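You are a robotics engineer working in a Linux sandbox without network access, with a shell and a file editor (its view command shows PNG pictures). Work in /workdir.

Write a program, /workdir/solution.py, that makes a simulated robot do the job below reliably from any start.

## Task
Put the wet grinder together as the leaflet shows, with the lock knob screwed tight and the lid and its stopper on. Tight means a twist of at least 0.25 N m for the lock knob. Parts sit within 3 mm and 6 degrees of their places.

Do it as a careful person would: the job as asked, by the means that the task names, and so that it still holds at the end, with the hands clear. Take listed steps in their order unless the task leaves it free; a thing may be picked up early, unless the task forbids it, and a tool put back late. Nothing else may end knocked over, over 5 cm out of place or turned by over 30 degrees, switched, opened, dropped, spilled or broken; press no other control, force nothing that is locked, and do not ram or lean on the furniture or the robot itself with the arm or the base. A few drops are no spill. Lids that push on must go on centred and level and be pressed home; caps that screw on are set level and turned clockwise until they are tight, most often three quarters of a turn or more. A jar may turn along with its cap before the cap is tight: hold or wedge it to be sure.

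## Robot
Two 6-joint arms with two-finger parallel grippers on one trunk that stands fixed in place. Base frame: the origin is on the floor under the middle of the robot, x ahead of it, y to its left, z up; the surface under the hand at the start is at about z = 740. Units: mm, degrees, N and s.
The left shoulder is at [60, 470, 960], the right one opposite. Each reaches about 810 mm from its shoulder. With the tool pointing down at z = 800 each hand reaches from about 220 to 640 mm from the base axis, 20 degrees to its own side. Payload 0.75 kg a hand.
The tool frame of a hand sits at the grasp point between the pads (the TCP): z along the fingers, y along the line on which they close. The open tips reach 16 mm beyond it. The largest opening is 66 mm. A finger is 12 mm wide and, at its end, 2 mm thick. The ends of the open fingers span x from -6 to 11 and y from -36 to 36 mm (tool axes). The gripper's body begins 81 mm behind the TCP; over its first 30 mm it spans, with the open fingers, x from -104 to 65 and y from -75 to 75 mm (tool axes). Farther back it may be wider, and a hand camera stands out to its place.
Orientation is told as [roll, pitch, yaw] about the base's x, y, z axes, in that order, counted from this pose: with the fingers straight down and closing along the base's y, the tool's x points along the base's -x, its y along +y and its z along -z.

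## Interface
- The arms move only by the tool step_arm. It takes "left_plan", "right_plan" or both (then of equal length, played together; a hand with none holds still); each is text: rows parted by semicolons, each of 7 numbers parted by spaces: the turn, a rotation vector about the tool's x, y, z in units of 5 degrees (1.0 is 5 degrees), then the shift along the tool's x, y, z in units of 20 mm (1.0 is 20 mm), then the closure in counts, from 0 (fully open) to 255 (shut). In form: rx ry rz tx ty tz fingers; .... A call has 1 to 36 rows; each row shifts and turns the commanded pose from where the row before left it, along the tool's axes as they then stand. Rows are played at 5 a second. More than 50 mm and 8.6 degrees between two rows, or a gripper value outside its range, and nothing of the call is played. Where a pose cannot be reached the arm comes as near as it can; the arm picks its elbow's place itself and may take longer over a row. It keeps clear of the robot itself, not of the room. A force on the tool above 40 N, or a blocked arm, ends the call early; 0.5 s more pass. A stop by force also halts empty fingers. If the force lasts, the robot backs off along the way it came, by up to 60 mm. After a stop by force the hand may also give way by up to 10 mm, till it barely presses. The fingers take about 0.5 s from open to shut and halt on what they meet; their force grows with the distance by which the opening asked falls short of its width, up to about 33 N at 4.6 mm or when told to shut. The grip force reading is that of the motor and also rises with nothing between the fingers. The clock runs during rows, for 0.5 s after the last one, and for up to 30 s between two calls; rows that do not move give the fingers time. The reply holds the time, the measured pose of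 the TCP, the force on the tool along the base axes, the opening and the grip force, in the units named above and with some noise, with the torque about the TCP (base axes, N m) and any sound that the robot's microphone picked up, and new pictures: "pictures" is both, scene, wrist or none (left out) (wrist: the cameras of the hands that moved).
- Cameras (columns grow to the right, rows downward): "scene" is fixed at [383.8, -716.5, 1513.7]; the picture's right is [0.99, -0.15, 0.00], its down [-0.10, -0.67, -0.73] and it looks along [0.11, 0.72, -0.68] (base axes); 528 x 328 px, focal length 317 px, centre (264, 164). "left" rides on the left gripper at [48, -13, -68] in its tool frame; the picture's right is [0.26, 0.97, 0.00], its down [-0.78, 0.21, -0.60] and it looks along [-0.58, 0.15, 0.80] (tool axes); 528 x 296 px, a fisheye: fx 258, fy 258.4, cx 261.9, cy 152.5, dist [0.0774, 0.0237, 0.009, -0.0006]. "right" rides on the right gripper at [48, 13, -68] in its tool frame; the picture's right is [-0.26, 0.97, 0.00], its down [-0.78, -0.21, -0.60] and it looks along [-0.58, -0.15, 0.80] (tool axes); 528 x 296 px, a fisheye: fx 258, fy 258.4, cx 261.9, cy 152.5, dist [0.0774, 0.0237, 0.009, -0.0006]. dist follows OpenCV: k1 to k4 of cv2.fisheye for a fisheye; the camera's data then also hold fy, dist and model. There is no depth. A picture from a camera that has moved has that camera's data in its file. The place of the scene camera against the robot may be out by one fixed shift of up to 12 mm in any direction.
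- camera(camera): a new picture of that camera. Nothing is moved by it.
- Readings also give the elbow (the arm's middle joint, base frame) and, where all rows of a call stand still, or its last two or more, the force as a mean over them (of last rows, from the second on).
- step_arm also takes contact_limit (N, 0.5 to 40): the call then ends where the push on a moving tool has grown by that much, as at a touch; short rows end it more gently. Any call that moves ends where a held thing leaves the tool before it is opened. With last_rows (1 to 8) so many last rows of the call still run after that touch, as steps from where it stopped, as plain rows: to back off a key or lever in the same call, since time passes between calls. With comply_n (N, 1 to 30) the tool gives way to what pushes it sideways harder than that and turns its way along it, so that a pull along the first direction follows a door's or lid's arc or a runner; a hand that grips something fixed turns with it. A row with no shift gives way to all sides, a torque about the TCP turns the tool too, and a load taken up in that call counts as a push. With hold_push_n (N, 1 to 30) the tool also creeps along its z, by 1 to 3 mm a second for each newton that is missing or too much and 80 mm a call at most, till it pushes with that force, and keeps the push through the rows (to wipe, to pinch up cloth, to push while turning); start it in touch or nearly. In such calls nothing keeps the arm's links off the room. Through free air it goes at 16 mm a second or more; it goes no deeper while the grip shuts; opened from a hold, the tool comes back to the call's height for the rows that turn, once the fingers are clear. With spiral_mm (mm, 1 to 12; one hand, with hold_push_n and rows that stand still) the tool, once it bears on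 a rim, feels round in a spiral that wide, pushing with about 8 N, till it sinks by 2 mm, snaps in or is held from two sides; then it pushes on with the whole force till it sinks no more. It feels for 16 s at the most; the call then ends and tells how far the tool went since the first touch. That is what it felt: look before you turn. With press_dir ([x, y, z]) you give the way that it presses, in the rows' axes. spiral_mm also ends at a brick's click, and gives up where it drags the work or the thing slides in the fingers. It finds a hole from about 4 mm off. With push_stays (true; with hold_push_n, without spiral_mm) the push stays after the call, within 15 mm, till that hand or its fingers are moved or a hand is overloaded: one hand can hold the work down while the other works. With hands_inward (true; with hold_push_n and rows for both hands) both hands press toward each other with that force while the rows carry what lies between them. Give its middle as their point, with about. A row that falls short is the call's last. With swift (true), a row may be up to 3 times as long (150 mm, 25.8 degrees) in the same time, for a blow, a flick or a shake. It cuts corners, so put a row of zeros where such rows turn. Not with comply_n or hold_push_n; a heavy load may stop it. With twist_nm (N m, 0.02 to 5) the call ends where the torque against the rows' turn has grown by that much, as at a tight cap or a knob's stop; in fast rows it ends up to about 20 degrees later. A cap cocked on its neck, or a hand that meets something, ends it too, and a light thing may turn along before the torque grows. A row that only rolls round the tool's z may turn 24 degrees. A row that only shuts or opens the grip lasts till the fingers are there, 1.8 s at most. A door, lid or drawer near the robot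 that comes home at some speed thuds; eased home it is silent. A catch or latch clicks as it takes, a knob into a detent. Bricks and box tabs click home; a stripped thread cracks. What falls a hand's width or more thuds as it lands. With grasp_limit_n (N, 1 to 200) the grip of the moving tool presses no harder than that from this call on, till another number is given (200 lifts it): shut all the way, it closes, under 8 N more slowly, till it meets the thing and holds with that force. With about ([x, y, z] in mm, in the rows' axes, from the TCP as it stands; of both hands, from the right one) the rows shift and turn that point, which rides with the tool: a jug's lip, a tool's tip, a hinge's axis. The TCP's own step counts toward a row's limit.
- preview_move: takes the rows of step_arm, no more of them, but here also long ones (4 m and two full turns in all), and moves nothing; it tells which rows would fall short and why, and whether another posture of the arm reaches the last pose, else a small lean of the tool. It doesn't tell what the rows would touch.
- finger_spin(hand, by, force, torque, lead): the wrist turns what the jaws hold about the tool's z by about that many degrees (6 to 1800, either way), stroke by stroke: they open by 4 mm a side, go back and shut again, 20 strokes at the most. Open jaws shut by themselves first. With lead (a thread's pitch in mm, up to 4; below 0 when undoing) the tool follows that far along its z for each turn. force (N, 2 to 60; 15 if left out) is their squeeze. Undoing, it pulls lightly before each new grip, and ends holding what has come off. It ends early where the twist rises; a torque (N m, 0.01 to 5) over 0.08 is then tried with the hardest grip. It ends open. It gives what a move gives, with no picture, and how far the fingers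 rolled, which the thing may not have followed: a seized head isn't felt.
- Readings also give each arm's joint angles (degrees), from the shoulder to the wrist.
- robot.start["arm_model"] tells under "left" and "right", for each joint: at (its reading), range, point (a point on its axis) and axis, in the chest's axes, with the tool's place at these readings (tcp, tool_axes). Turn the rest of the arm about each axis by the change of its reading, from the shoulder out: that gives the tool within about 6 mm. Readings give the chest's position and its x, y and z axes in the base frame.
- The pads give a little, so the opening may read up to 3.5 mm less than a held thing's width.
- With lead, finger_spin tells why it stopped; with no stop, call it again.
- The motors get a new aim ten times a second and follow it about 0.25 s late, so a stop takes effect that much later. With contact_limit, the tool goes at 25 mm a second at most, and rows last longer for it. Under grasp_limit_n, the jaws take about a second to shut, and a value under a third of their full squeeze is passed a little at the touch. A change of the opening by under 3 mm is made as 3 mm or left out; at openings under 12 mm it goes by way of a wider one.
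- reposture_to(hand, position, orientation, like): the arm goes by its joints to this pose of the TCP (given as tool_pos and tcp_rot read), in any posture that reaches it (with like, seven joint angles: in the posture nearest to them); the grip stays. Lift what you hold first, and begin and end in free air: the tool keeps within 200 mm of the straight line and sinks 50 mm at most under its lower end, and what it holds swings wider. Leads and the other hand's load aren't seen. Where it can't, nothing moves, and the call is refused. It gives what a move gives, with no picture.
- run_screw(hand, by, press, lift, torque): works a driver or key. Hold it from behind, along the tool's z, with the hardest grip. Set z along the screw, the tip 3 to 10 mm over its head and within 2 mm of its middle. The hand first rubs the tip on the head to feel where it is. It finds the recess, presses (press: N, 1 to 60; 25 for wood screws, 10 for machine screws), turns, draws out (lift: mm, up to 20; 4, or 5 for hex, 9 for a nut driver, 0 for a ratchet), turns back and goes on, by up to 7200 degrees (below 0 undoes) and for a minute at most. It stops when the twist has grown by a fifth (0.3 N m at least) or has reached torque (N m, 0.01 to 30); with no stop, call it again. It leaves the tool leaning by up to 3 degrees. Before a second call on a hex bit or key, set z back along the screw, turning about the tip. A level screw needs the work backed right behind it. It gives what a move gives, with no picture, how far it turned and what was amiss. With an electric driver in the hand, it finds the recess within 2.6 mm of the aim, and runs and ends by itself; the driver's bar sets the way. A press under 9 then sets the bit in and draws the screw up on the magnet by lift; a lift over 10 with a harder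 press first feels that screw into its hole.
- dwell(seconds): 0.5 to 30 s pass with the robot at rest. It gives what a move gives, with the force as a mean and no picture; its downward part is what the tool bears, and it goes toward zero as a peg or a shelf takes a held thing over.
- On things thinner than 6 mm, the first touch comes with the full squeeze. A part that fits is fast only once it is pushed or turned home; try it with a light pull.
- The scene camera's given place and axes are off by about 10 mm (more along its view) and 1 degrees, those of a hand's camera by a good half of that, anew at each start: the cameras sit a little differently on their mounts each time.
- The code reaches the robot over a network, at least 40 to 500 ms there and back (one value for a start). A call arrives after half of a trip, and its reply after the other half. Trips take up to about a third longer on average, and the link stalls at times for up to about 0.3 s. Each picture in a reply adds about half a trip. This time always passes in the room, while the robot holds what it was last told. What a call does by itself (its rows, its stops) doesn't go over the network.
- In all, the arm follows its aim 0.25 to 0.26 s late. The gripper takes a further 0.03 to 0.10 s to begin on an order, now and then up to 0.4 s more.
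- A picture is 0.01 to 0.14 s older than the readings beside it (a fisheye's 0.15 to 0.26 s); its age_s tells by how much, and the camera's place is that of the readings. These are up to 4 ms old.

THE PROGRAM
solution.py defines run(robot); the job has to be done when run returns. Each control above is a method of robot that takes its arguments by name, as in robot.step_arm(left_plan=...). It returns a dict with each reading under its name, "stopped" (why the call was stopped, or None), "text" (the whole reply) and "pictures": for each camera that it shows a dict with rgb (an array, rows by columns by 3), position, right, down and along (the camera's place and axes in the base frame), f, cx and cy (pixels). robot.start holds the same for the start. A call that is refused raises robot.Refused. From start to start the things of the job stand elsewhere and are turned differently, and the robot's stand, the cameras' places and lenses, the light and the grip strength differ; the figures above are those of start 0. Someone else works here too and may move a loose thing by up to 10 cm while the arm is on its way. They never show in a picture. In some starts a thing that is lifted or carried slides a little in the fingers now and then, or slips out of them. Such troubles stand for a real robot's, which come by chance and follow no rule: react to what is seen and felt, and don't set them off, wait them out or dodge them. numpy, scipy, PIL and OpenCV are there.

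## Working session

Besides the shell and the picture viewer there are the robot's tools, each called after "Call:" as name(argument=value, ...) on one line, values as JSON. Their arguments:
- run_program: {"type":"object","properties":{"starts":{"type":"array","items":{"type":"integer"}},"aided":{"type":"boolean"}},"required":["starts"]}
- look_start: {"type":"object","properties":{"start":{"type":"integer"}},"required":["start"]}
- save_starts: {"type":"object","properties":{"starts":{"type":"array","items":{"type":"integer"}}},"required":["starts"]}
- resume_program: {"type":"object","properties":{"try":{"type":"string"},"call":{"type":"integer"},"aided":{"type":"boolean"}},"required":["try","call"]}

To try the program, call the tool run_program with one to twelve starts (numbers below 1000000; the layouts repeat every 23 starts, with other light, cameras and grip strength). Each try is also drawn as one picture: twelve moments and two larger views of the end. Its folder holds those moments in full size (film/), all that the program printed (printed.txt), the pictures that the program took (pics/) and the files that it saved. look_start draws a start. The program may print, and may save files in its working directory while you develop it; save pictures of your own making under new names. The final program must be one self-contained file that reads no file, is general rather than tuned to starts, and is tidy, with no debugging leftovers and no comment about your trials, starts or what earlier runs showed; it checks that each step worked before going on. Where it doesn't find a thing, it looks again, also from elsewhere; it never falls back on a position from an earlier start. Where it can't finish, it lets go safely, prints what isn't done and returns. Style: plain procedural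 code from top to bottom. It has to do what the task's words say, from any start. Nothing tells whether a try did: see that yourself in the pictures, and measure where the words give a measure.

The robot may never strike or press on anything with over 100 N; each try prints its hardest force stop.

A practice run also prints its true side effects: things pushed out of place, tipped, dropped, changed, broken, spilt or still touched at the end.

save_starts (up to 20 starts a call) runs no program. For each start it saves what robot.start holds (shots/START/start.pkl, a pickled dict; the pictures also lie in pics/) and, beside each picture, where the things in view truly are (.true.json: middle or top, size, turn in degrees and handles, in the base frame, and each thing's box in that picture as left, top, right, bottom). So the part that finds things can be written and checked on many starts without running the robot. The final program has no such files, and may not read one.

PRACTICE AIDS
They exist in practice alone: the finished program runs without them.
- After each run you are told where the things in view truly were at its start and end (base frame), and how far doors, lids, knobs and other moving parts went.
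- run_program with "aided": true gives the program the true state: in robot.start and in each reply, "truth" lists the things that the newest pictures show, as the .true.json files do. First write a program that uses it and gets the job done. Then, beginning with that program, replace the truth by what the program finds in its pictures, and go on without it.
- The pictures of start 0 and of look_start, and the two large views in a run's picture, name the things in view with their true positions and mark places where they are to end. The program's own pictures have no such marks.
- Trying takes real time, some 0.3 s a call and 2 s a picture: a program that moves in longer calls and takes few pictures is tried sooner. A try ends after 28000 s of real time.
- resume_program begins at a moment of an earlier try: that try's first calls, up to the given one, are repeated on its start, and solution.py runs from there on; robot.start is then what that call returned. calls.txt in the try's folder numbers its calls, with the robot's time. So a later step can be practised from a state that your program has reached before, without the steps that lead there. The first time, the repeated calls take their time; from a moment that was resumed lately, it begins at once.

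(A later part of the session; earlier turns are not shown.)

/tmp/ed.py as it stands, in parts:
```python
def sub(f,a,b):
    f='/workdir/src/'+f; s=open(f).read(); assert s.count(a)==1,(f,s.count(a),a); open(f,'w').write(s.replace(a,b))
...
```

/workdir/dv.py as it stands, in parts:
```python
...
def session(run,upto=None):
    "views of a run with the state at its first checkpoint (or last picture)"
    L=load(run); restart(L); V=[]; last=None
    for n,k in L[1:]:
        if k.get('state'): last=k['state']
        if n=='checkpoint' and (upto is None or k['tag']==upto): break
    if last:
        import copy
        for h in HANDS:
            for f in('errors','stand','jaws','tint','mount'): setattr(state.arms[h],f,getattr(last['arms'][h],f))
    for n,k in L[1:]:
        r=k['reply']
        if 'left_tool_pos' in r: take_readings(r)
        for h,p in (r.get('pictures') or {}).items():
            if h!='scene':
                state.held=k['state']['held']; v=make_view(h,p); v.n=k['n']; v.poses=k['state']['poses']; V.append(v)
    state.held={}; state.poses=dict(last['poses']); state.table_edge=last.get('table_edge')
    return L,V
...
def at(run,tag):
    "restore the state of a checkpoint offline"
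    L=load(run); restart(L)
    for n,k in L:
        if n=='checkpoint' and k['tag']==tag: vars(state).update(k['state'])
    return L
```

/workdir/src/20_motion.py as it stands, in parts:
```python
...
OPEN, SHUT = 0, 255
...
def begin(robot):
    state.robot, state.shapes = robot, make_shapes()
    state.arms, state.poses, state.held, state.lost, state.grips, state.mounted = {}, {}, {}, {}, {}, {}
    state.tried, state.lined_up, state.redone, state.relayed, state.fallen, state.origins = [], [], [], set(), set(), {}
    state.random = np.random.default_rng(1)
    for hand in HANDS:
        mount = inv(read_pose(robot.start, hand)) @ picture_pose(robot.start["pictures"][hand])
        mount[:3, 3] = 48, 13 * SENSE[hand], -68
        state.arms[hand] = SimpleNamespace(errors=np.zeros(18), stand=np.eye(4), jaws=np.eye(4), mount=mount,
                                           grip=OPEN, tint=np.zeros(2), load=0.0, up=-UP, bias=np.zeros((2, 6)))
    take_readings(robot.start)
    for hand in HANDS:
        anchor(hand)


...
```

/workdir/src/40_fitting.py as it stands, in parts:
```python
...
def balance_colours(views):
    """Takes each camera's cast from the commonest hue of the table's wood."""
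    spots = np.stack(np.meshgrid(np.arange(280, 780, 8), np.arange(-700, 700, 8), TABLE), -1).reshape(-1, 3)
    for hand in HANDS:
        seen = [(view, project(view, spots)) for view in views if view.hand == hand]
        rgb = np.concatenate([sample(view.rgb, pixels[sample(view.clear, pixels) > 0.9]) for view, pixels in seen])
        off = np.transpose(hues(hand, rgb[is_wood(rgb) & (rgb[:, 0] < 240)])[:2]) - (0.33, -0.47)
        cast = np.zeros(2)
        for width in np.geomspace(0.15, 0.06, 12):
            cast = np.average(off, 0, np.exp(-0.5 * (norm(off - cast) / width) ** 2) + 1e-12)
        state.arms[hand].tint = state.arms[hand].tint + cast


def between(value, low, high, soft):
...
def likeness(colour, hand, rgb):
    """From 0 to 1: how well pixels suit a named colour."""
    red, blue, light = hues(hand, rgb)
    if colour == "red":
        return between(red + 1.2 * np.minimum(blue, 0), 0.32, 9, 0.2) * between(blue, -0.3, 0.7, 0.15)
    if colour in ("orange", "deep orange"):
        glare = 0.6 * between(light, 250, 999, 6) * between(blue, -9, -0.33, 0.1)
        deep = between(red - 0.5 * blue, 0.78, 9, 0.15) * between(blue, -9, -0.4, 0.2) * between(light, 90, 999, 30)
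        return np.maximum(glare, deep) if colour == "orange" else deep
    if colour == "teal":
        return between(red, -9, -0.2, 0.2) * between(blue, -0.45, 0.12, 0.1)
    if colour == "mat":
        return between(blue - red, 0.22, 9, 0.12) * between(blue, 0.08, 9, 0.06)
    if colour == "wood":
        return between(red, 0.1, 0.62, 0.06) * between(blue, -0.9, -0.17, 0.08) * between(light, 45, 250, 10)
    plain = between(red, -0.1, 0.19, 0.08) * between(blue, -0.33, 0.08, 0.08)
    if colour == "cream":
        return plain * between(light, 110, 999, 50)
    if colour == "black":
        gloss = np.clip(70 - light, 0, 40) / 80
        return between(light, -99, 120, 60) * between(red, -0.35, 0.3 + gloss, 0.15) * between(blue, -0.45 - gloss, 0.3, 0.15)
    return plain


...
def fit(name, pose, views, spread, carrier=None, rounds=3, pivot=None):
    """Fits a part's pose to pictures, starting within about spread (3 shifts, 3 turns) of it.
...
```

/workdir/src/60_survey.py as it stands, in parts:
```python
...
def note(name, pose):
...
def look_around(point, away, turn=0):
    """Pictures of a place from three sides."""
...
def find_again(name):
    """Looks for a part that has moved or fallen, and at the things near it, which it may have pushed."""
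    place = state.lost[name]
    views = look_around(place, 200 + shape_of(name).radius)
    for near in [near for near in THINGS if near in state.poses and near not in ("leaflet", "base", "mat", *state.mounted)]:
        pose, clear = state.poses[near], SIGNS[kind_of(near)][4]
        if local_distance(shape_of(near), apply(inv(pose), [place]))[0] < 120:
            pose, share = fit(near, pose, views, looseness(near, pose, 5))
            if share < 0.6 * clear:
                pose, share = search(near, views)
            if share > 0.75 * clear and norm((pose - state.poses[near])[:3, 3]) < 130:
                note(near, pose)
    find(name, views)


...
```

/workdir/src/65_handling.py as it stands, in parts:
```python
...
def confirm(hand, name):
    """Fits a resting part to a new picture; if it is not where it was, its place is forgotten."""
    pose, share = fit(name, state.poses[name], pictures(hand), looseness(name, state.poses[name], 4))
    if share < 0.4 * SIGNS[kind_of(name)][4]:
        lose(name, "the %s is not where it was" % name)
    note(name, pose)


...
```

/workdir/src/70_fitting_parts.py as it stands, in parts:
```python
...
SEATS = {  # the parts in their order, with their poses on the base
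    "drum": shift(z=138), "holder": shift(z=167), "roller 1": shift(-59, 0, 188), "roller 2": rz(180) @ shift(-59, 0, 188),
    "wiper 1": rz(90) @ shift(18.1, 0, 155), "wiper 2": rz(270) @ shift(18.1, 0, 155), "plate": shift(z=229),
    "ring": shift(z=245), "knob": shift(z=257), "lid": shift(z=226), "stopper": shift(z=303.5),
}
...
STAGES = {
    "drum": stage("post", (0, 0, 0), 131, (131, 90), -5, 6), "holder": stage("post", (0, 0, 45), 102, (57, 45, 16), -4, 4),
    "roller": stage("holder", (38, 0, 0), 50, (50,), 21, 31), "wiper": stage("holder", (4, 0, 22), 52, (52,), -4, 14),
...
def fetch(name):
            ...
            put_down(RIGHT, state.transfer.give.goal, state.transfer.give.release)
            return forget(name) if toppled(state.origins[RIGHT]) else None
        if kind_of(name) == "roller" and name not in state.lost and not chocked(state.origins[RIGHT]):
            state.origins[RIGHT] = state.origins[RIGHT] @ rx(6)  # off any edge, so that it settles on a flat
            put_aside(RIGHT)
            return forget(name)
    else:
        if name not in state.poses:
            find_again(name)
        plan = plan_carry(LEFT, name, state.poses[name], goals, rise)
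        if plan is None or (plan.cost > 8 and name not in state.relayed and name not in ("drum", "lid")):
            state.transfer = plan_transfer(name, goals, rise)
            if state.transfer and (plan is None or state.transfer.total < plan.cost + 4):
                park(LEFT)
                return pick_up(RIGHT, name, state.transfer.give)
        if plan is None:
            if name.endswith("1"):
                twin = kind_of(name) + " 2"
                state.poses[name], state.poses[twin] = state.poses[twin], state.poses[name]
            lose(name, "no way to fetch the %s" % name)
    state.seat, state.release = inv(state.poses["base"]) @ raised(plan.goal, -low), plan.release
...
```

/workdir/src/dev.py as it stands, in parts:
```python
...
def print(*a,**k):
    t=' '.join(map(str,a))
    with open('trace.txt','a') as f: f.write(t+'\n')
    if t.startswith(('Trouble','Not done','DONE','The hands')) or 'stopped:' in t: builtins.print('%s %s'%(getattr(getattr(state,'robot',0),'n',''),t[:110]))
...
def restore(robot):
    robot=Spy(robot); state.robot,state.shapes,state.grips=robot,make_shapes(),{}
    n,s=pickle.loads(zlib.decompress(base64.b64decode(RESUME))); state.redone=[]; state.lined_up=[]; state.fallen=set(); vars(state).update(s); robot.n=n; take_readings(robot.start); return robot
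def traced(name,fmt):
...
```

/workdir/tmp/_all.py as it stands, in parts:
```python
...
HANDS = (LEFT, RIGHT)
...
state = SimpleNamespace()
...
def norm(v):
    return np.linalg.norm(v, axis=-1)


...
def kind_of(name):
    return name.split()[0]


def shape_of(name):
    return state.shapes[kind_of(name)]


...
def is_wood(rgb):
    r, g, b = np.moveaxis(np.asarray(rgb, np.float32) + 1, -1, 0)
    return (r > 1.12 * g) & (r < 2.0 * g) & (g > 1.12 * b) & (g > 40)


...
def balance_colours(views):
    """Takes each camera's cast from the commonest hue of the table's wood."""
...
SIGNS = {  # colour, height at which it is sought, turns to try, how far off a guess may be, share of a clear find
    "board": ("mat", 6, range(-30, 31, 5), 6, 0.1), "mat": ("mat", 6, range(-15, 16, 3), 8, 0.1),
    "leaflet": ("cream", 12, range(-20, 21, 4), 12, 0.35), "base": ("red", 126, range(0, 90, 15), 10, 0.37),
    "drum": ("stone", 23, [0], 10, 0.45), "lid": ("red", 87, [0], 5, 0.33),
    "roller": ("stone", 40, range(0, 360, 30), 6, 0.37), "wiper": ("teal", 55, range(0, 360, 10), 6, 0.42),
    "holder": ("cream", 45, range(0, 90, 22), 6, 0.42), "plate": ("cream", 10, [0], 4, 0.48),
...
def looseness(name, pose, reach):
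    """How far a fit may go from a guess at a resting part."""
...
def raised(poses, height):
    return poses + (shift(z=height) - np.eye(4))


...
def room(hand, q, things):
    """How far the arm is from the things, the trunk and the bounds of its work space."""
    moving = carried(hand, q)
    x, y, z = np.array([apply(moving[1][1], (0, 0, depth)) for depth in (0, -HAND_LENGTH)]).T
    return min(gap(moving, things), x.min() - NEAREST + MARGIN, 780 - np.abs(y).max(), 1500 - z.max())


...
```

```bash
cd /workdir && cp -r src /tmp/src_044 && cat > /tmp/e1.py <<'EOF'
exec(open('/tmp/ed.py').read())
sub('70_fitting_parts.py','(131, 90), -5, 6)','(131, 90), -5, 22)')
sub('60_survey.py','''    """Looks for a part that has moved or fallen, and at the things near it, which it may have pushed."""
    place = state.lost[name]
    views = look_around(place, 200 + shape_of(name).radius)
''','''    """Looks for a part that has moved or fallen, and at the things near it, which it may have pushed."""
    place, seat = state.lost[name], state.poses["base"] @ SEATS[name]
    views = look_around(place, 200 + shape_of(name).radius)
    if norm((place - seat[:3, 3])[:2]) < 40:
        pose, share = fit(name, raised(seat, 5), views, (2.5, 2.5, 6, 1.5, 1.5, 30 if name == "knob" else 2))
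        if share > 0.7 * SIGNS[kind_of(name)][4]:
            return note(name, pose)
''')
sub('70_fitting_parts.py','''            find_again(name)
''','''            find_again(name)
            if norm((state.poses[name] - state.poses["base"] @ SEATS[name])[:3, 3]) < 3.5 and name not in ("knob", "lid", "stopper"):
                state.mounted[name] = SEATS[name]
                return note("base", state.poses["base"])
''')
sub('40_fitting.py','''    """Takes each camera's cast from the commonest hue of the table's wood."""''','''    """Takes each camera's cast from the commonest hue of the table's wood, and how bright it sees the room."""''')
sub('40_fitting.py','''        state.arms[hand].tint = state.arms[hand].tint + cast
''','''        state.arms[hand].tint = state.arms[hand].tint + cast
        state.arms[hand].exposure = max(1.0, np.median(rgb[is_wood(rgb), 1]) / 130)
''')
sub('40_fitting.py','''        gloss = np.clip(70 - light, 0, 40) / 80
''','''        light = light / state.arms[hand].exposure
        gloss = np.clip(95 - light, 0, 40) / 80
''')
sub('20_motion.py','''grip=OPEN, tint=np.zeros(2), load=0.0,''','''grip=OPEN, tint=np.zeros(2), exposure=1.0, load=0.0,''')
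sub('20_motion.py','''    state.tried, state.lined_up, state.redone, state.relayed, state.fallen, state.origins = [], [], [], set(), set(), {}
''','''    state.tried, state.lined_up, state.redone, state.doubted = [], [], [], []
    state.relayed, state.fallen, state.origins = set(), set(), {}
''')
sub('65_handling.py','''    if share < 0.4 * SIGNS[kind_of(name)][4]:
''','''    if share < 0.4 * SIGNS[kind_of(name)][4] / (1 + 0.5 * state.doubted.count(name)):
        state.doubted.append(name)
''')
sub('dev.py','state.fallen=set(); vars(state).update(s);','state.fallen=set(); state.doubted=[]; vars(state).update(s); [vars(a).setdefault("exposure",1.0) for a in state.arms.values()];')
EOF
python3 /tmp/e1.py; ls /tmp/*.py | head -80; grep -n "def is_wood" -A6 src/*.py; cat /tmp/t_stock.py
```

```text
/tmp/a.py
/tmp/b.py
/tmp/cnt.py
/tmp/e.py
/tmp/e1.py
/tmp/e2.py
/tmp/e3.py
/tmp/e4.py
/tmp/e5.py
/tmp/ed.py
/tmp/fresh.py
/tmp/fz.py
/tmp/k.py
/tmp/lg.py
/tmp/main.py
/tmp/mt.py
/tmp/peek.py
/tmp/plot.py
/tmp/q.py
/tmp/resume.py
/tmp/sync.py
/tmp/sync2.py
/tmp/t1.py
/tmp/t10.py
/tmp/t11.py
/tmp/t12.py
/tmp/t13.py
/tmp/t14.py
/tmp/t2.py
/tmp/t21.py
/tmp/t3.py
/tmp/t4.py
/tmp/t5.py
/tmp/t6.py
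/tmp/t7.py
/tmp/t8.py
/tmp/t9.py
/tmp/t_fall.py
/tmp/t_find.py
/tmp/t_grasp.py
/tmp/t_h.py
/tmp/t_lid.py
/tmp/t_line.py
/tmp/t_mis.py
/tmp/t_mis2.py
/tmp/t_plan.py
/tmp/t_seat.py
/tmp/t_seat2.py
/tmp/t_stock.py
/tmp/t_top.py
/tmp/tau.py
/tmp/trace.py
/tmp/tx.py
/tmp/v1.py
/tmp/vw.py
src/35_calibration.py:44:def is_wood(rgb):
src/35_calibration.py-45-    r, g, b = np.moveaxis(np.asarray(rgb, np.float32) + 1, -1, 0)
src/35_calibration.py-46-    return (r > 1.12 * g) & (r < 2.0 * g) & (g > 1.12 * b) & (g > 40)
src/35_calibration.py-47-
src/35_calibration.py-48-
src/35_calibration.py-49-def match_table(views):
src/35_calibration.py-50-    """Pairs of rays to one spot of the table's grain, found by laying the pictures flat on the table."""
exec(open('/workdir/dv.py').read())
for run in sys.argv[1:]:
    try: L,V=session(run,'stock')
    except Exception as e: print(run,'skip',e); continue
    S=V[:26]; ref=dict(state.poses); state.poses={}; t0=time.time(); o=[]
    if 'ring' not in ref: print(run,'no stock'); continue
    for n in THINGS:
        P,q=search(n,S)
        if q>0: note(n,turn_to_vents(P,S) if n=='base' else P)
        d=norm(apply(P,shape_of(n).middle)-apply(ref[n],shape_of(n).middle)); a=angle(P[:3,2],ref[n][:3,2])
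        doubt=q<SIGNS[kind_of(n)][4]-.04 and n not in ('board','mat','leaflet')
        if doubt or d>4 or a>5: o.append('%s %.2f%s d%.0f a%.0f'%(n,q,'?' if doubt else '',d,a))
    print(run,'%.0fs'%(time.time()-t0),' | '.join(o),flush=True)
```

```bash
cd /workdir && python3 - <<'EOF'
s=open('dv.py').read()
s=s.replace("""    state.held={}; state.poses=dict(last['poses']);""","""    t={h:state.arms[h].tint for h in HANDS}
    try: balance_colours(V[:26])
    except Exception: pass
    for h in HANDS: state.arms[h].tint=t[h]
    state.held={}; state.poses=dict(last['poses']);""")
s=s.replace("""vars(state).update(k['state'])
    return L""","""vars(state).update(k['state'])
    for a in state.arms.values(): vars(a).setdefault('exposure',1.0)
    return L""")
open('dv.py','w').write(s)
EOF
cat > /tmp/t_a.py <<'EOF'
exec(open('/workdir/dv.py').read())
for run in sys.argv[1:]:
    L,V=session(run,'stock'); o=[]
    for v in V[26:]:
        if 'knob' in v.poses and not v.held and norm(v.pose[:3,3]-v.poses['knob'][:3,3])<160 and v.poses['knob'][2,3]<800:
            state.poses=dict(v.poses); P,q=fit('knob',v.poses['knob'],[v],looseness('knob',v.poses['knob'],4)); o.append('%.2f'%q)
    print(run,['%.2f'%state.arms[h].exposure for h in HANDS],o,flush=True)
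EOF
nproc; export OMP_NUM_THREADS=1; ls runs | grep -E "^04[34]" | xargs -P 4 -n 6 python3 /tmp/t_a.py
cat > /tmp/t_b.py <<'EOF'
exec(open('/workdir/dv.py').read())
L,V=session('044_start319','trouble 231')
W=[v for v in V if 239<v.n<=251]; print([v.n for v in W]); seat=state.poses['base']@SEATS['drum']
P,q=fit('drum',raised(seat,5),W[:3],(2.5,2.5,6,1.5,1.5,2)); print(q,(P-seat)[:3,3])
EOF
python3 /tmp/t_b.py
```

```text
2
043_start206 ['1.17', '1.58'] []
043_start305 ['1.00', '1.06'] ['0.00', '0.37', '0.39', '0.48', '0.50']
044_start316 ['1.05', '1.21'] ['0.64', '0.46', '0.00', '0.53', '0.50', '0.51', '0.52']
044_start206 ['1.18', '1.58'] ['0.64', '0.66', '0.64', '0.69', '0.61', '0.71', '0.64', '0.71', '0.63', '0.69']
043_start300 ['1.00', '1.09'] ['0.00', '0.00', '0.30', '0.32', '0.58', '0.58']
043_start306 ['1.10', '1.25'] ['0.54', '0.54', '0.41', '0.47']
044_start317 ['1.00', '1.05'] ['0.62', '0.46', '0.42', '0.44', '0.37', '0.42']
044_start311 ['1.05', '1.27'] ['0.42', '0.40', '0.53', '0.55']
043_start307 ['1.26', '1.40'] ['0.56', '0.60', '0.44', '0.46']
043_start301 ['1.12', '1.05'] ['0.00', '0.64', '0.67', '0.49', '0.55']
044_start318 ['1.00', '1.00'] ['0.49', '0.00', '0.40', '0.00', '0.58', '0.51']
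044_start312 ['1.00', '1.00'] ['0.59', '0.39', '0.31', '0.34', '0.47', '0.48']
044_start319 ['1.00', '1.14'] []
043_start308 ['1.07', '1.05'] ['0.63', '0.48', '0.43', '0.42', '0.55', '0.57']
043_start302 ['1.04', '1.06'] ['0.55', '0.33', '0.42', '0.40', '0.48', '0.52']
044_start313 ['1.00', '1.00'] ['0.00', '0.51', '0.56', '0.52', '0.51', '0.60']
043_start309 ['1.00', '1.00'] ['0.51', '0.52', '0.59', '0.31', '0.42', '0.48']
043_start303 ['1.00', '1.07'] ['0.61', '0.62', '0.48', '0.48']
044_start320 ['1.00', '1.03'] ['0.56', '0.45', '0.00', '0.36', '0.37', '0.42', '0.45']
044_start314 ['1.00', '1.00'] ['0.00', '0.00', '0.00', '0.43', '0.22', '0.42', '0.29', '0.47', '0.47']
043_start310 ['1.00', '1.04'] ['0.61', '0.64', '0.60', '0.54', '0.54']
044_start321 ['1.16', '1.02'] ['0.61', '0.62', '0.48', '0.44']
043_start304 ['1.00', '1.06'] ['0.55', '0.49', '0.00', '0.00', '0.36', '0.34', '0.52', '0.58']
044_start315 ['1.00', '1.11'] ['0.00', '0.00', '0.00', '0.33', '0.31', '0.37', '0.38']
[245, 248, 251]
0.6642025488576743 [-0.4  -1.28  0.48]
```

```bash
cd /workdir && export OMP_NUM_THREADS=1; (ls runs | grep -E "^04[34]" | timeout 560 xargs -P 2 -n 12 python3 /tmp/t_stock.py) 2>&1 | cut -c1-160
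```

```text
043_start206 78s leaflet 0.44 d5 a1 | ring 0.23? d1 a0
044_start206 78s plate 0.43? d2 a0 | ring 0.24? d1 a0
043_start300 36s 
044_start311 42s ring 0.19? d0 a0
043_start301 34s 
044_start312 36s 
043_start302 36s 
044_start313 34s base 0.30? d54 a0
043_start303 31s roller 1 0.46 d105 a0 | roller 2 0.49 d105 a0
044_start314 55s knob 0.40? d0 a1
043_start304 30s wiper 1 0.55 d60 a0 | wiper 2 0.56 d60 a0
043_start305 33s wiper 1 0.65 d60 a0 | wiper 2 0.64 d60 a0
044_start315 46s 
043_start306 34s roller 1 0.46 d105 a0 | roller 2 0.48 d105 a0
044_start316 38s 
043_start307 37s ring 0.22? d0 a1
044_start317 32s 
043_start308 34s 
044_start318 32s 
043_start309 31s 
044_start319 30s 
043_start310 32s wiper 1 0.63 d60 a0 | wiper 2 0.60 d60 a0
044_start320 30s 
044_start321 35s ring 0.04? d267 a0
```

```bash
cd /workdir && cat src/10_kinematics.py src/25_shapes.py src/30_camera.py
```

```text
"""Assembles the wet grinder with both arms. Units are mm, degrees and N; poses are 4 x 4 matrices."""
from itertools import product
from types import SimpleNamespace

import cv2
import numpy as np
from scipy.sparse.csgraph import dijkstra
from scipy.spatial import ConvexHull
from scipy.spatial.transform import Rotation

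cv2.setNumThreads(1)

LEFT, RIGHT = "left", "right"
HANDS = (LEFT, RIGHT)
TABLE = 740.0
MAT = 748.0
UP = np.array([0.0, 0.0, 1.0])

state = SimpleNamespace()


class Trouble(Exception):
    """A step did not work out."""


# ---------------------------------------------------------------- geometry

def norm(v):
    return np.linalg.norm(v, axis=-1)


def unit(v):
    v = np.asarray(v, float)
    return v / (norm(v)[..., None] + 1e-12)


def wrap(angle, period=360.0):
    return (angle + period / 2) % period - period / 2


def frame(position=(0, 0, 0), rotation=np.eye(3)):
    pose = np.eye(4)
    pose[:3, :3], pose[:3, 3] = rotation, position
    return pose


def shift(x=0.0, y=0.0, z=0.0):
    return frame((x, y, z))


def axis_turn(axis, degrees):
    c, s = np.cos(np.radians(degrees)), np.sin(np.radians(degrees))
    i, j = (axis + 1) % 3, (axis + 2) % 3
    pose = np.eye(4)
    pose[i, i], pose[i, j], pose[j, i], pose[j, j] = c, -s, s, c
    return pose


def rx(degrees):
    return axis_turn(0, degrees)


def ry(degrees):
    return axis_turn(1, degrees)


def rz(degrees):
    return axis_turn(2, degrees)


def twist(v):
    """Pose from a shift (mm) and a rotation vector (degrees)."""
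    return frame(v[:3], cv2.Rodrigues(np.radians(np.asarray(v[3:6], float)))[0])


def untwist(pose):
    return np.r_[pose[:3, 3], np.degrees(Rotation.from_matrix(pose[:3, :3]).as_rotvec())]


def inv(pose):
    return frame(-pose[:3, :3].T @ pose[:3, 3], pose[:3, :3].T)


def apply(pose, points):
    return np.asarray(points, float) @ pose[:3, :3].T + pose[:3, 3]


def blend(a, b, share):
    return a @ twist(untwist(inv(a) @ b) * share)


def heading(v):
    return np.degrees(np.arctan2(v[1], v[0]))


def angle(a, b):
    return np.degrees(np.arccos(np.clip(unit(a) @ unit(b), -1, 1)))


def pointing(position, azimuth, lean, spin=0.0):
    """Tool pose that leans from straight down toward an azimuth; spin 0 has the camera underneath."""
    return frame(position) @ rz(azimuth) @ ry(180 - lean) @ rz(spin)


# ---------------------------------------------------------------- arm model

SHOULDER = {LEFT: np.array([60.0, 470.0, 960.0]), RIGHT: np.array([60.0, -470.0, 960.0])}
SENSE = {LEFT: -1.0, RIGHT: 1.0}
UPPER_ARM, FOREARM, HAND_LENGTH = (59.5, 0.0, 300.0), 300.0, 199.7
LOWEST = np.array([-170.0, -95.0, 19.0, -170.0, 10.0, -171.0])
HIGHEST = np.array([170.0, 69.5, 160.0, 170.0, 123.0, 171.0])


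def links(hand, q):
    """Frames of the upper arm, the forearm and the tool at the joint angles q."""
    s = SENSE[hand]
    upper = frame(SHOULDER[hand]) @ rz(s * q[0]) @ ry(q[1])
    fore = upper @ frame(UPPER_ARM) @ ry(q[2]) @ rz(s * q[3])
    tool = fore @ shift(z=FOREARM) @ ry(q[4]) @ rz(s * q[5]) @ shift(z=HAND_LENGTH)
    return upper, fore, tool


def forward(hand, q):
    return links(hand, q)[2]


def inverse(hand, pose, flip=False):
    """Elbow-up joint angles for a tool pose or an array of them; out of reach the arm is stretched toward it."""
    s = SENSE[hand]
    x, y, z = np.moveaxis(pose[..., :3, 3] - pose[..., :3, 2] * HAND_LENGTH - SHOULDER[hand], -1, 0)
    upper, crank = np.hypot(UPPER_ARM[0], UPPER_ARM[2]), np.arctan2(UPPER_ARM[0], UPPER_ARM[2])
    bend = np.arccos(np.clip((x * x + y * y + z * z - upper ** 2 - FOREARM ** 2) / (2 * upper * FOREARM), -1, 1))
    pitch = np.arctan2(np.hypot(x, y), z) - np.arctan2(FOREARM * np.sin(bend), upper + FOREARM * np.cos(bend))
    waist = np.arctan2(y, x)
    cos_w, sin_w, cos_p, sin_p = (f(a)[..., None] for a in (waist, pitch + bend) for f in (np.cos, np.sin))
    ahead = cos_w * pose[..., 0, :3] + sin_w * pose[..., 1, :3]
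    mx, my = cos_p * ahead - sin_p * pose[..., 2, :3], cos_w * pose[..., 1, :3] - sin_w * pose[..., 0, :3]
    mz = sin_p * ahead + cos_p * pose[..., 2, :3]
    side = -1 if flip else 1
    roll, spin = np.arctan2(side * my[..., 2], side * mx[..., 2]), np.arctan2(side * mz[..., 1], -side * mz[..., 0])
    return np.degrees(np.stack([s * waist, pitch - crank, bend + crank, s * roll, side * np.arccos(mz[..., 2].clip(-1, 1)), s * spin], -1))


def slack(q):
    """Degrees left to the nearest joint limit; the stretched elbow and wrist count as limits."""
    return np.minimum(q - LOWEST, HIGHEST - q).min(-1)


def mounting(hand, errors):
    """Where the arm truly stands. errors: six joint offsets, the camera's and the stand's twist."""
    return frame(SHOULDER[hand]) @ twist(errors[12:18]) @ frame(-SHOULDER[hand])


def true_tool(hand, q):
    arm = state.arms[hand]
    return arm.stand @ forward(hand, q + arm.errors[:6]) @ arm.jaws


def true_camera(hand, q, errors=None):
    errors, given = state.arms[hand].errors if errors is None else errors, state.arms[hand].mount
    seat = frame(given[:3, 3] + errors[6:9], twist(errors[6:12])[:3, :3] @ given[:3, :3])
    return mounting(hand, errors) @ forward(hand, q + errors[:6]) @ seat


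def lens(hand):
    """The hand camera's pose in the tool frame."""
    return inv(true_tool(hand, LOWEST)) @ true_camera(hand, LOWEST)


def joints_for(hand, pose):
    """Joint readings at which the tool truly has this pose."""
    arm = state.arms[hand]
    return inverse(hand, inv(arm.stand) @ pose @ inv(arm.jaws)) - arm.errors[:6]


def tool_pose(hand):
    return true_tool(hand, state.arms[hand].q)


def bearing(hand, position):
    return heading(np.asarray(position)[:2] - SHOULDER[hand][:2])


# ---------------------------------------------------------------- shapes

CELL = 0.5


def distance_map(polygon):
    """Signed distances to a polygon on a grid around it."""
    low = polygon.min(0) - 30
    size = ((polygon.max(0) + 30 - low) / CELL).astype(int)
    mask = np.zeros(size[::-1], np.uint8)
    cv2.fillPoly(mask, [((polygon - low) / CELL * 16).round().astype(np.int32)], 1, shift=4)
    outer, inner = (cv2.distanceTransform(m, cv2.DIST_L2, cv2.DIST_MASK_PRECISE) for m in (1 - mask, mask))
    return low, (CELL * (outer - np.maximum(inner - 1, 0))).astype(np.float16)


def look_up(chart, x, y):
    low, image = chart
    u, v = (x - low[0]) / CELL + 0.5, (y - low[1]) / CELL + 0.5
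    i, j = u.clip(0, image.shape[1] - 1), v.clip(0, image.shape[0] - 1)
    return image[j.astype(int), i.astype(int)] + 0.8 * CELL * np.hypot(u - i, v - j)


def circle(radii, count=48):
    turns = np.arange(count) * 2 * np.pi / count
    return np.c_[np.cos(turns), np.sin(turns)] * np.reshape(radii, (-1, 1))


def rectangle(x0, x1, y0, y1):
    return np.array([(x0, y0), (x1, y0), (x1, y1), (x0, y1)], float)


def sweep(colour, outline, profile, hollow=False):
    """A body along z: an outline (None for a turned body) widened by each (offset, z) of a profile."""
    profile = np.array(profile, float)
    ring = circle(0.3) if outline is None else np.array(outline, float)
    sides = unit(np.roll(ring, -1, 0) - ring) @ [[0, -1], [1, 0]]
    mitre = (sides + np.roll(sides, 1, 0)) / (1 + (sides * np.roll(sides, 1, 0)).sum(1))[:, None]
    offsets = profile[:, 0] - 0.3 if outline is None else profile[:, 0]
    corners = np.array([np.c_[ring + max(offset, -0.2 if offset < -90 else offset) * mitre, np.full(len(ring), z)]
                        for offset, z in zip(offsets, profile[:, 1])])
    slopes = unit(np.roll(profile, -1, 0) - profile) @ [[0, -1], [1, 0]]
    faces = np.array([np.c_[outward * sides, np.full(len(ring), upward)] for outward, upward in slopes])
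    real = (profile[:, 0] > -90)
    edges = np.r_[np.concatenate([corners, np.roll(corners, -1, 1), faces, np.roll(faces, 1, 0)], -1)[real],
                  np.concatenate([corners, np.roll(corners, -1, 0), faces, np.roll(faces, 1, 1)], -1)[real & np.roll(real, -1)]]
    edges = edges.reshape(-1, 4, 3)
    if hollow:
        edges[:, 2:] *= np.where(np.abs(edges[:, 2:, 2:]) > 0.5, 1, -1)
    return SimpleNamespace(colour=colour, edges=edges, hollow=hollow, planes=None, profile=distance_map(profile),
                           outline=None if outline is None else distance_map(ring))


def turned(colour, *profile):
    """A turned body from its (radius, z) corners, going outward, up and back."""
    ends = [] if profile[0][0] != 0 else [(-99, profile[-1][1]), (-99, profile[0][1])]
    return sweep(colour, None, [p for p in profile if p[0] != 0] + ends)


def prism(colour, outline, z0, z1, hollow=False):
    return sweep(colour, outline, [(0, z0), (0, z1), (-99, z1), (-99, z0)], hollow)


def block_corners(sections):
    return np.array([[(x, y, z) for x, y in rectangle(x0, x1, y0, y1)] for z, x0, x1, y0, y1 in sections])


def block(sections, spacing, pose=np.eye(4)):
    """A convex body from its cross-sections (z, x0, x1, y0, y1)."""
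    rings = apply(pose, block_corners(sections))
    planes = np.unique(ConvexHull(rings.reshape(-1, 3)).equations.round(5), axis=0)
    lines = [line for a, b in zip(rings, rings[1:]) for line in zip(a, b)]
    for a, b in zip(rings, rings[1:]):
        for ring in np.linspace(a, b, int(abs(a[0, 2] - b[0, 2]) / spacing) + 2):
            lines += zip(ring, np.roll(ring, -1, 0))
    edges = []
    for a, b in lines:
        heights = planes[:, :3] @ (a + b) / 2 + planes[:, 3]
        touching = planes[heights > heights.max() - 0.01, :3]
        edges.append((a, b, touching[0], touching[-1]))
    return SimpleNamespace(colour="any", edges=edges, hollow=False, planes=planes)


def local_distance(shape, points):
    x, y, z = apply(shape.laid, points).T
    result = np.full(len(x), 999.0)
    for body in shape.bodies:
        if body.planes is not None:
            away = (points @ body.planes[:, :3].T + body.planes[:, 3]).max(1)
        else:
            away = look_up(body.profile, np.hypot(x, y) if body.outline is None else look_up(body.outline, x, y), z)
        result = np.maximum(result, -away) if body.hollow else np.minimum(result, away)
    return result


def make_shape(bodies, spacing, laid=np.eye(4)):
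    """Joins bodies and lists points along their edges, each with its tangent and its two faces' normals."""
    rows, colours = [], []
    for body in bodies:
        for a, b, n, m in body.edges:
            count = int(norm(b - a) / spacing) + 1
            rows += [(a + (b - a) * (k + 0.5) / count, (b - a) / count, n, m) for k in range(count)]
            colours += [body.colour] * count
    rows = np.array(rows) @ laid[:3, :3]
    rows[:, 0] += inv(laid)[:3, 3]
    shape = SimpleNamespace(bodies=bodies, laid=laid)
    points, _, n, m = rows.transpose(1, 0, 2)
    before, after = (local_distance(shape, points + 0.9 * side * (n - m)) for side in (-1, 1))
    seam = (np.minimum(before, after) < -0.3) & (np.maximum(before, after) > 0.3) & ((n * m).sum(1) < 0.1)
    shown = (local_distance(shape, points + 1.2 * unit(n + m)) > 0.1) & ~seam
    shape.points, shape.steps, shape.normals = rows[shown, 0], rows[shown, 1], rows[shown, 2:]
    shape.colours = np.array(colours)[shown]
    shape.sharp = (shape.normals[:, 0] * shape.normals[:, 1]).sum(1) < 0.75
    shape.middle = (shape.points.min(0) + shape.points.max(0)) / 2
    shape.radius = norm(shape.points - shape.middle).max()
    farthest_first = shape.points[np.argsort(-norm(shape.points - shape.middle))]
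    shape.skin = farthest_first[np.unique((farthest_first / (1.8 * spacing)).round(), axis=0, return_index=True)[1]]
    return shape


FINGER = ((16, -2, 8.5, 0, 1.5), (-45, -19, 24, 0, 24), (-75, -28, 24, 0, 28))
FINGER_OUTLINE = ((16, -1.7, 8.4, 0, 0.1), (-36, -11.8, 20.7, -0.3, 17.8))
PALM = (((-75, -30, 8, -77, 77), (-97, -30, 8, -77, 77)), ((-97, -40, 25, -40, 40), (-215, -40, 40, -40, 40)),
        ((-95, -120, -30, -30, 30), (-137, -120, -30, -30, 30)), ((-66, 30, 65, -32, 32), (-100, 8, 65, -32, 32)))


def make_shapes():
    """The robot's hand and the grinder's parts. A part's origin is under its middle; a roller's is its stone's middle."""
    turns = np.arange(48) * np.pi / 24
    squircle = circle(100 / (np.abs(np.cos(turns)) ** 5 + np.abs(np.sin(turns)) ** 5) ** 0.2)
    channel = np.array([(16.3, -16.3), (16.3, -14.2), (31.5, -14.2), (31.5, -8.2), (27.5, -8.2), (27.5, -12.1), (16.3, -12.1),
                        (16.3, 12.1), (27.5, 12.1), (27.5, 8.2), (31.5, 8.2), (31.5, 14.2), (16.3, 14.2)])
    quarters = [rz(-90 * k)[:2, :2] for k in range(4)]
    cross = np.array([(14.2, -14.2), (31.5, -14.2), (31.5, 14.2)])
    holder = [prism("cream", np.concatenate([side @ turn for turn in quarters]), *zs) for side, zs in ((cross, (0, 9.5)), (channel, (9.5, 62)))]
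    holder += [prism("cream", rectangle(27.5, 31.5, *ys) @ turn, 9.5, 58.7) for turn in quarters for ys in ((-12, -6), (6, 12))]
    holder += [prism("any", rectangle(-6.8, 6.8, -4.5, 4.5), 45, 62.01, hollow=True), prism("any", rectangle(-14, 14, -14, 14), -0.01, 45, hollow=True)]
    blade = [(7.6, 22), (16, 22), (16, 0), (72, 0), (78, 6), (78, 68), (72, 74), (7.6, 74)]
    racks = [prism("any", rectangle(x - 2, x + 2, y - 16, y + 16), 8, 12) for x in (-92, -51) for y in (9, 114)]
    racks += [prism("any", rectangle(x - 8, x + 8, -137, -93), 8, 21) for x in (-100, -40)]
    shapes = {
        "finger": make_shape([block(FINGER, 6)], 4),
        "jaws": make_shape([block(FINGER_OUTLINE, 99, pose) for pose in finger_poses(np.eye(4), FULL_OPENING)], 1),
        "palm": make_shape([block(sections, 16) for sections in PALM], 10),
        "forearm": make_shape([block(((-30, -45, 45, -45, 45), (FOREARM + 20, -40, 40, -40, 40)), 40)], 25),
        "board": make_shape([prism("mat", rectangle(-135, 135, -165, 165), 0, 8)], 12),
        "racks": make_shape(racks, 12),
        "mat": make_shape([prism("mat", rectangle(-233, 233, -125, 125), 0, 8)], 12),
        "leaflet": make_shape([block(((0, 0, 300, -210, 210), (260, 149, 151, -210, 210)), 300)], 15),
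        "base": make_shape([sweep("red", squircle, [(21, 8), (23.3, 13), (21.5, 108), (12, 126.5), (2, 130.5), (-99, 130.5), (-99, 8)]),
                            prism("clear", 1.14 * squircle, 0, 9), turned("any", (0, 130), (78, 130), (78, 138), (0, 138))], 8),
        "post": make_shape([turned("any", (0, 138), (7.4, 138), (7.4, 212.5), (3.8, 213), (3.8, 269), (0, 269)),
                            prism("any", rectangle(-6.25, 6.25, -4, 4), 211, 228.3)], 2),
        "drum": make_shape([turned("any", (8.5, 0), (104, 0), (104, 90), (107, 94), (106, 95.5), (102.5, 95.5), (102, 17.3), (94, 17.4),
                                   (13, 17.3), (13, 74.5), (8.5, 74.5))], 6),
        "holder": make_shape(holder, 3),
        "roller": make_shape([turned("stone", (0, -25), (31, -25), (33.7, -22), (33.7, 22), (31, 25), (0, 25)),
                              turned("any", (0, 24), (5, 24), (5, 34.5), (8.6, 34.5), (8.6, 41.3), (0, 41.3)),
                              turned("cream", (0, -26.5), (11, -26.5), (11, -24), (0, -24))], 3, ry(-90)),
        "wiper": make_shape([prism("teal", blade, -2.5, 2.5), prism("teal", rectangle(0, 7.6, 22, 74), -8.7, 8.7)], 3, rx(-90)),
        "plate": make_shape([turned("cream", (4.3, 0), (30.8, 0), (30.8, 4), (14, 5.5), (14, 16), (4.3, 16))], 3),
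        "ring": make_shape([turned("orange", (4.3, 0), (11.9, 0), (11.9, 12), (4.3, 12))], 2),
        "knob": make_shape([prism("black", circle(18.5 + 1.05 * np.cos(6 * turns) + 0.15 * np.cos(12 * turns)), 9.5, 22.3),
                            turned("black", (4, 0), (10, 0), (10, 11), (4, 11)), turned("black", (0, 21), (17, 21), (17, 24), (0, 24))], 2),
        "lid": make_shape([turned("red", (99.5, 7.5), (107.5, 7.5), (107.5, 10.7), (99.5, 10.7)),
                           turned("clear", (0, 0), (99, 0), (99, 50), (90, 60), (23, 70), (0, 70)),
                           turned("red", (19.5, 69.5), (24.2, 69.5), (24.2, 88), (19.5, 88))], 6),
        "stopper": make_shape([turned("red", (0, 0), (18, 0), (19, 11), (24, 11), (24, 13.5), (9, 15), (9, 29), (0, 29))], 3),
    }
    shapes["jaws"].sharp[:] = shapes["knob"].sharp[:] = False
    return shapes


def kind_of(name):
    return name.split()[0]


def shape_of(name):
    return state.shapes[kind_of(name)]


MIRROR = np.diag([1.0, -1.0, 1.0, 1.0])


def finger_poses(tool, opening):
    return [tool @ side @ shift(y=opening / 2) for side in (np.eye(4), MIRROR)]


def arm_things(hand, q, opening):
    """The forearm, the palm and the two fingers as (shape, pose)."""
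    arm = state.arms[hand]
    fore, tool = (arm.stand @ link for link in links(hand, q + arm.errors[:6])[1:])
    tool = tool @ arm.jaws
    return ([(state.shapes["forearm"], fore), (state.shapes["palm"], tool)]
            + [(state.shapes["finger"], pose) for pose in finger_poses(tool, opening)])


def distance(things, points, reach=30.0):
    """Distance from each point to the nearest of the (shape, pose) things; beyond reach it is only a bound."""
    result = np.full(len(points), reach)
    for shape, pose in things:
        near = np.flatnonzero(norm(points - apply(pose, shape.middle)) < shape.radius + reach)
        if len(near):
            result[near] = np.minimum(result[near], local_distance(shape, apply(inv(pose), points[near])))
    return result


# ---------------------------------------------------------------- cameras

def make_view(hand, picture):
    """A hand camera's picture with the joint angles at which it was taken."""
    q = state.arms[hand].q
    view = SimpleNamespace(hand=hand, q=q, pose=true_camera(hand, q), rgb=picture["rgb"],
                           focal=np.array([picture["f"], picture["fy"]]), dist=np.array(picture["dist"]),
                           centre=np.array([picture["cx"], picture["cy"]]),
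                           hands={h: (arm.q, arm.opening) for h, arm in state.arms.items()},
                           held={h: (name, grasp.copy()) for h, (name, grasp) in state.held.items()})
    view.clear = np.pad(~finger_mask(view, 3)[1:-1, 1:-1], 1).astype(np.float32)
    return view


def project(view, points):
    """Pixels of points given in the base frame."""
    p = (np.asarray(points, float) - view.pose[:3, 3]) @ view.pose[:3, :3]
    r = norm(p[..., :2]) + 1e-9
    t = np.arctan2(r, p[..., 2])
    bent = t * np.polyval(np.r_[view.dist[::-1], 1.0], np.minimum(t * t, 2.0))
    return p[..., :2] * (bent / r)[..., None] * view.focal + view.centre


def camera_rays(view, pixels):
    """Unit rays in the camera's own frame."""
    p = (np.asarray(pixels, float) - view.centre) / view.focal
    r = norm(p) + 1e-9
    t = np.linspace(0, 1.4, 300)
    t = np.interp(r, t * np.polyval(np.r_[view.dist[::-1], 1.0], t * t), t)
    return np.concatenate([p * (np.sin(t) / r)[..., None], np.cos(t)[..., None]], -1)


def rays(view, pixels):
    return camera_rays(view, pixels) @ view.pose[:3, :3].T


def in_picture(view, pixels, border=2.0):
    height, width = view.rgb.shape[:2]
    return ((pixels >= border) & (pixels <= np.array([width, height]) - 1 - border)).all(-1)


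def sample(image, pixels):
    """Interpolated picture values at any array of pixels."""
    flat = np.asarray(pixels, np.float32).reshape(-1, 2)
    padded = np.zeros((len(flat) // 1024 * 1024 + 1024, 2), np.float32)
    padded[:len(flat)] = flat
    values = cv2.remap(image, padded.reshape(-1, 1024, 2), None, cv2.INTER_LINEAR, borderMode=cv2.BORDER_REPLICATE)
    return values.reshape((-1,) + image.shape[2:])[:len(flat)].reshape(np.shape(pixels)[:-1] + image.shape[2:])


def finger_mask(view, margin):
    """True where the camera's own fingers may cover the picture."""
    mask = np.zeros(view.rgb.shape[:2], np.uint8)
    tool = view.pose @ inv(lens(view.hand))
    for pose in finger_poses(tool, view.hands[view.hand][1]):
        corners = apply(pose, block_corners(FINGER))
        cuts = [np.linspace(a, b, 10) for a, b in zip(corners, corners[1:])]
        cuts = project(view, np.concatenate(cuts))
        for a, b in zip(cuts, cuts[1:]):
            cv2.fillConvexPoly(mask, cv2.convexHull(np.r_[a, b].round().astype(np.int32)), 1)
    return cv2.dilate(mask, cv2.getStructuringElement(cv2.MORPH_ELLIPSE, (2 * margin + 1,) * 2)) > 0
```

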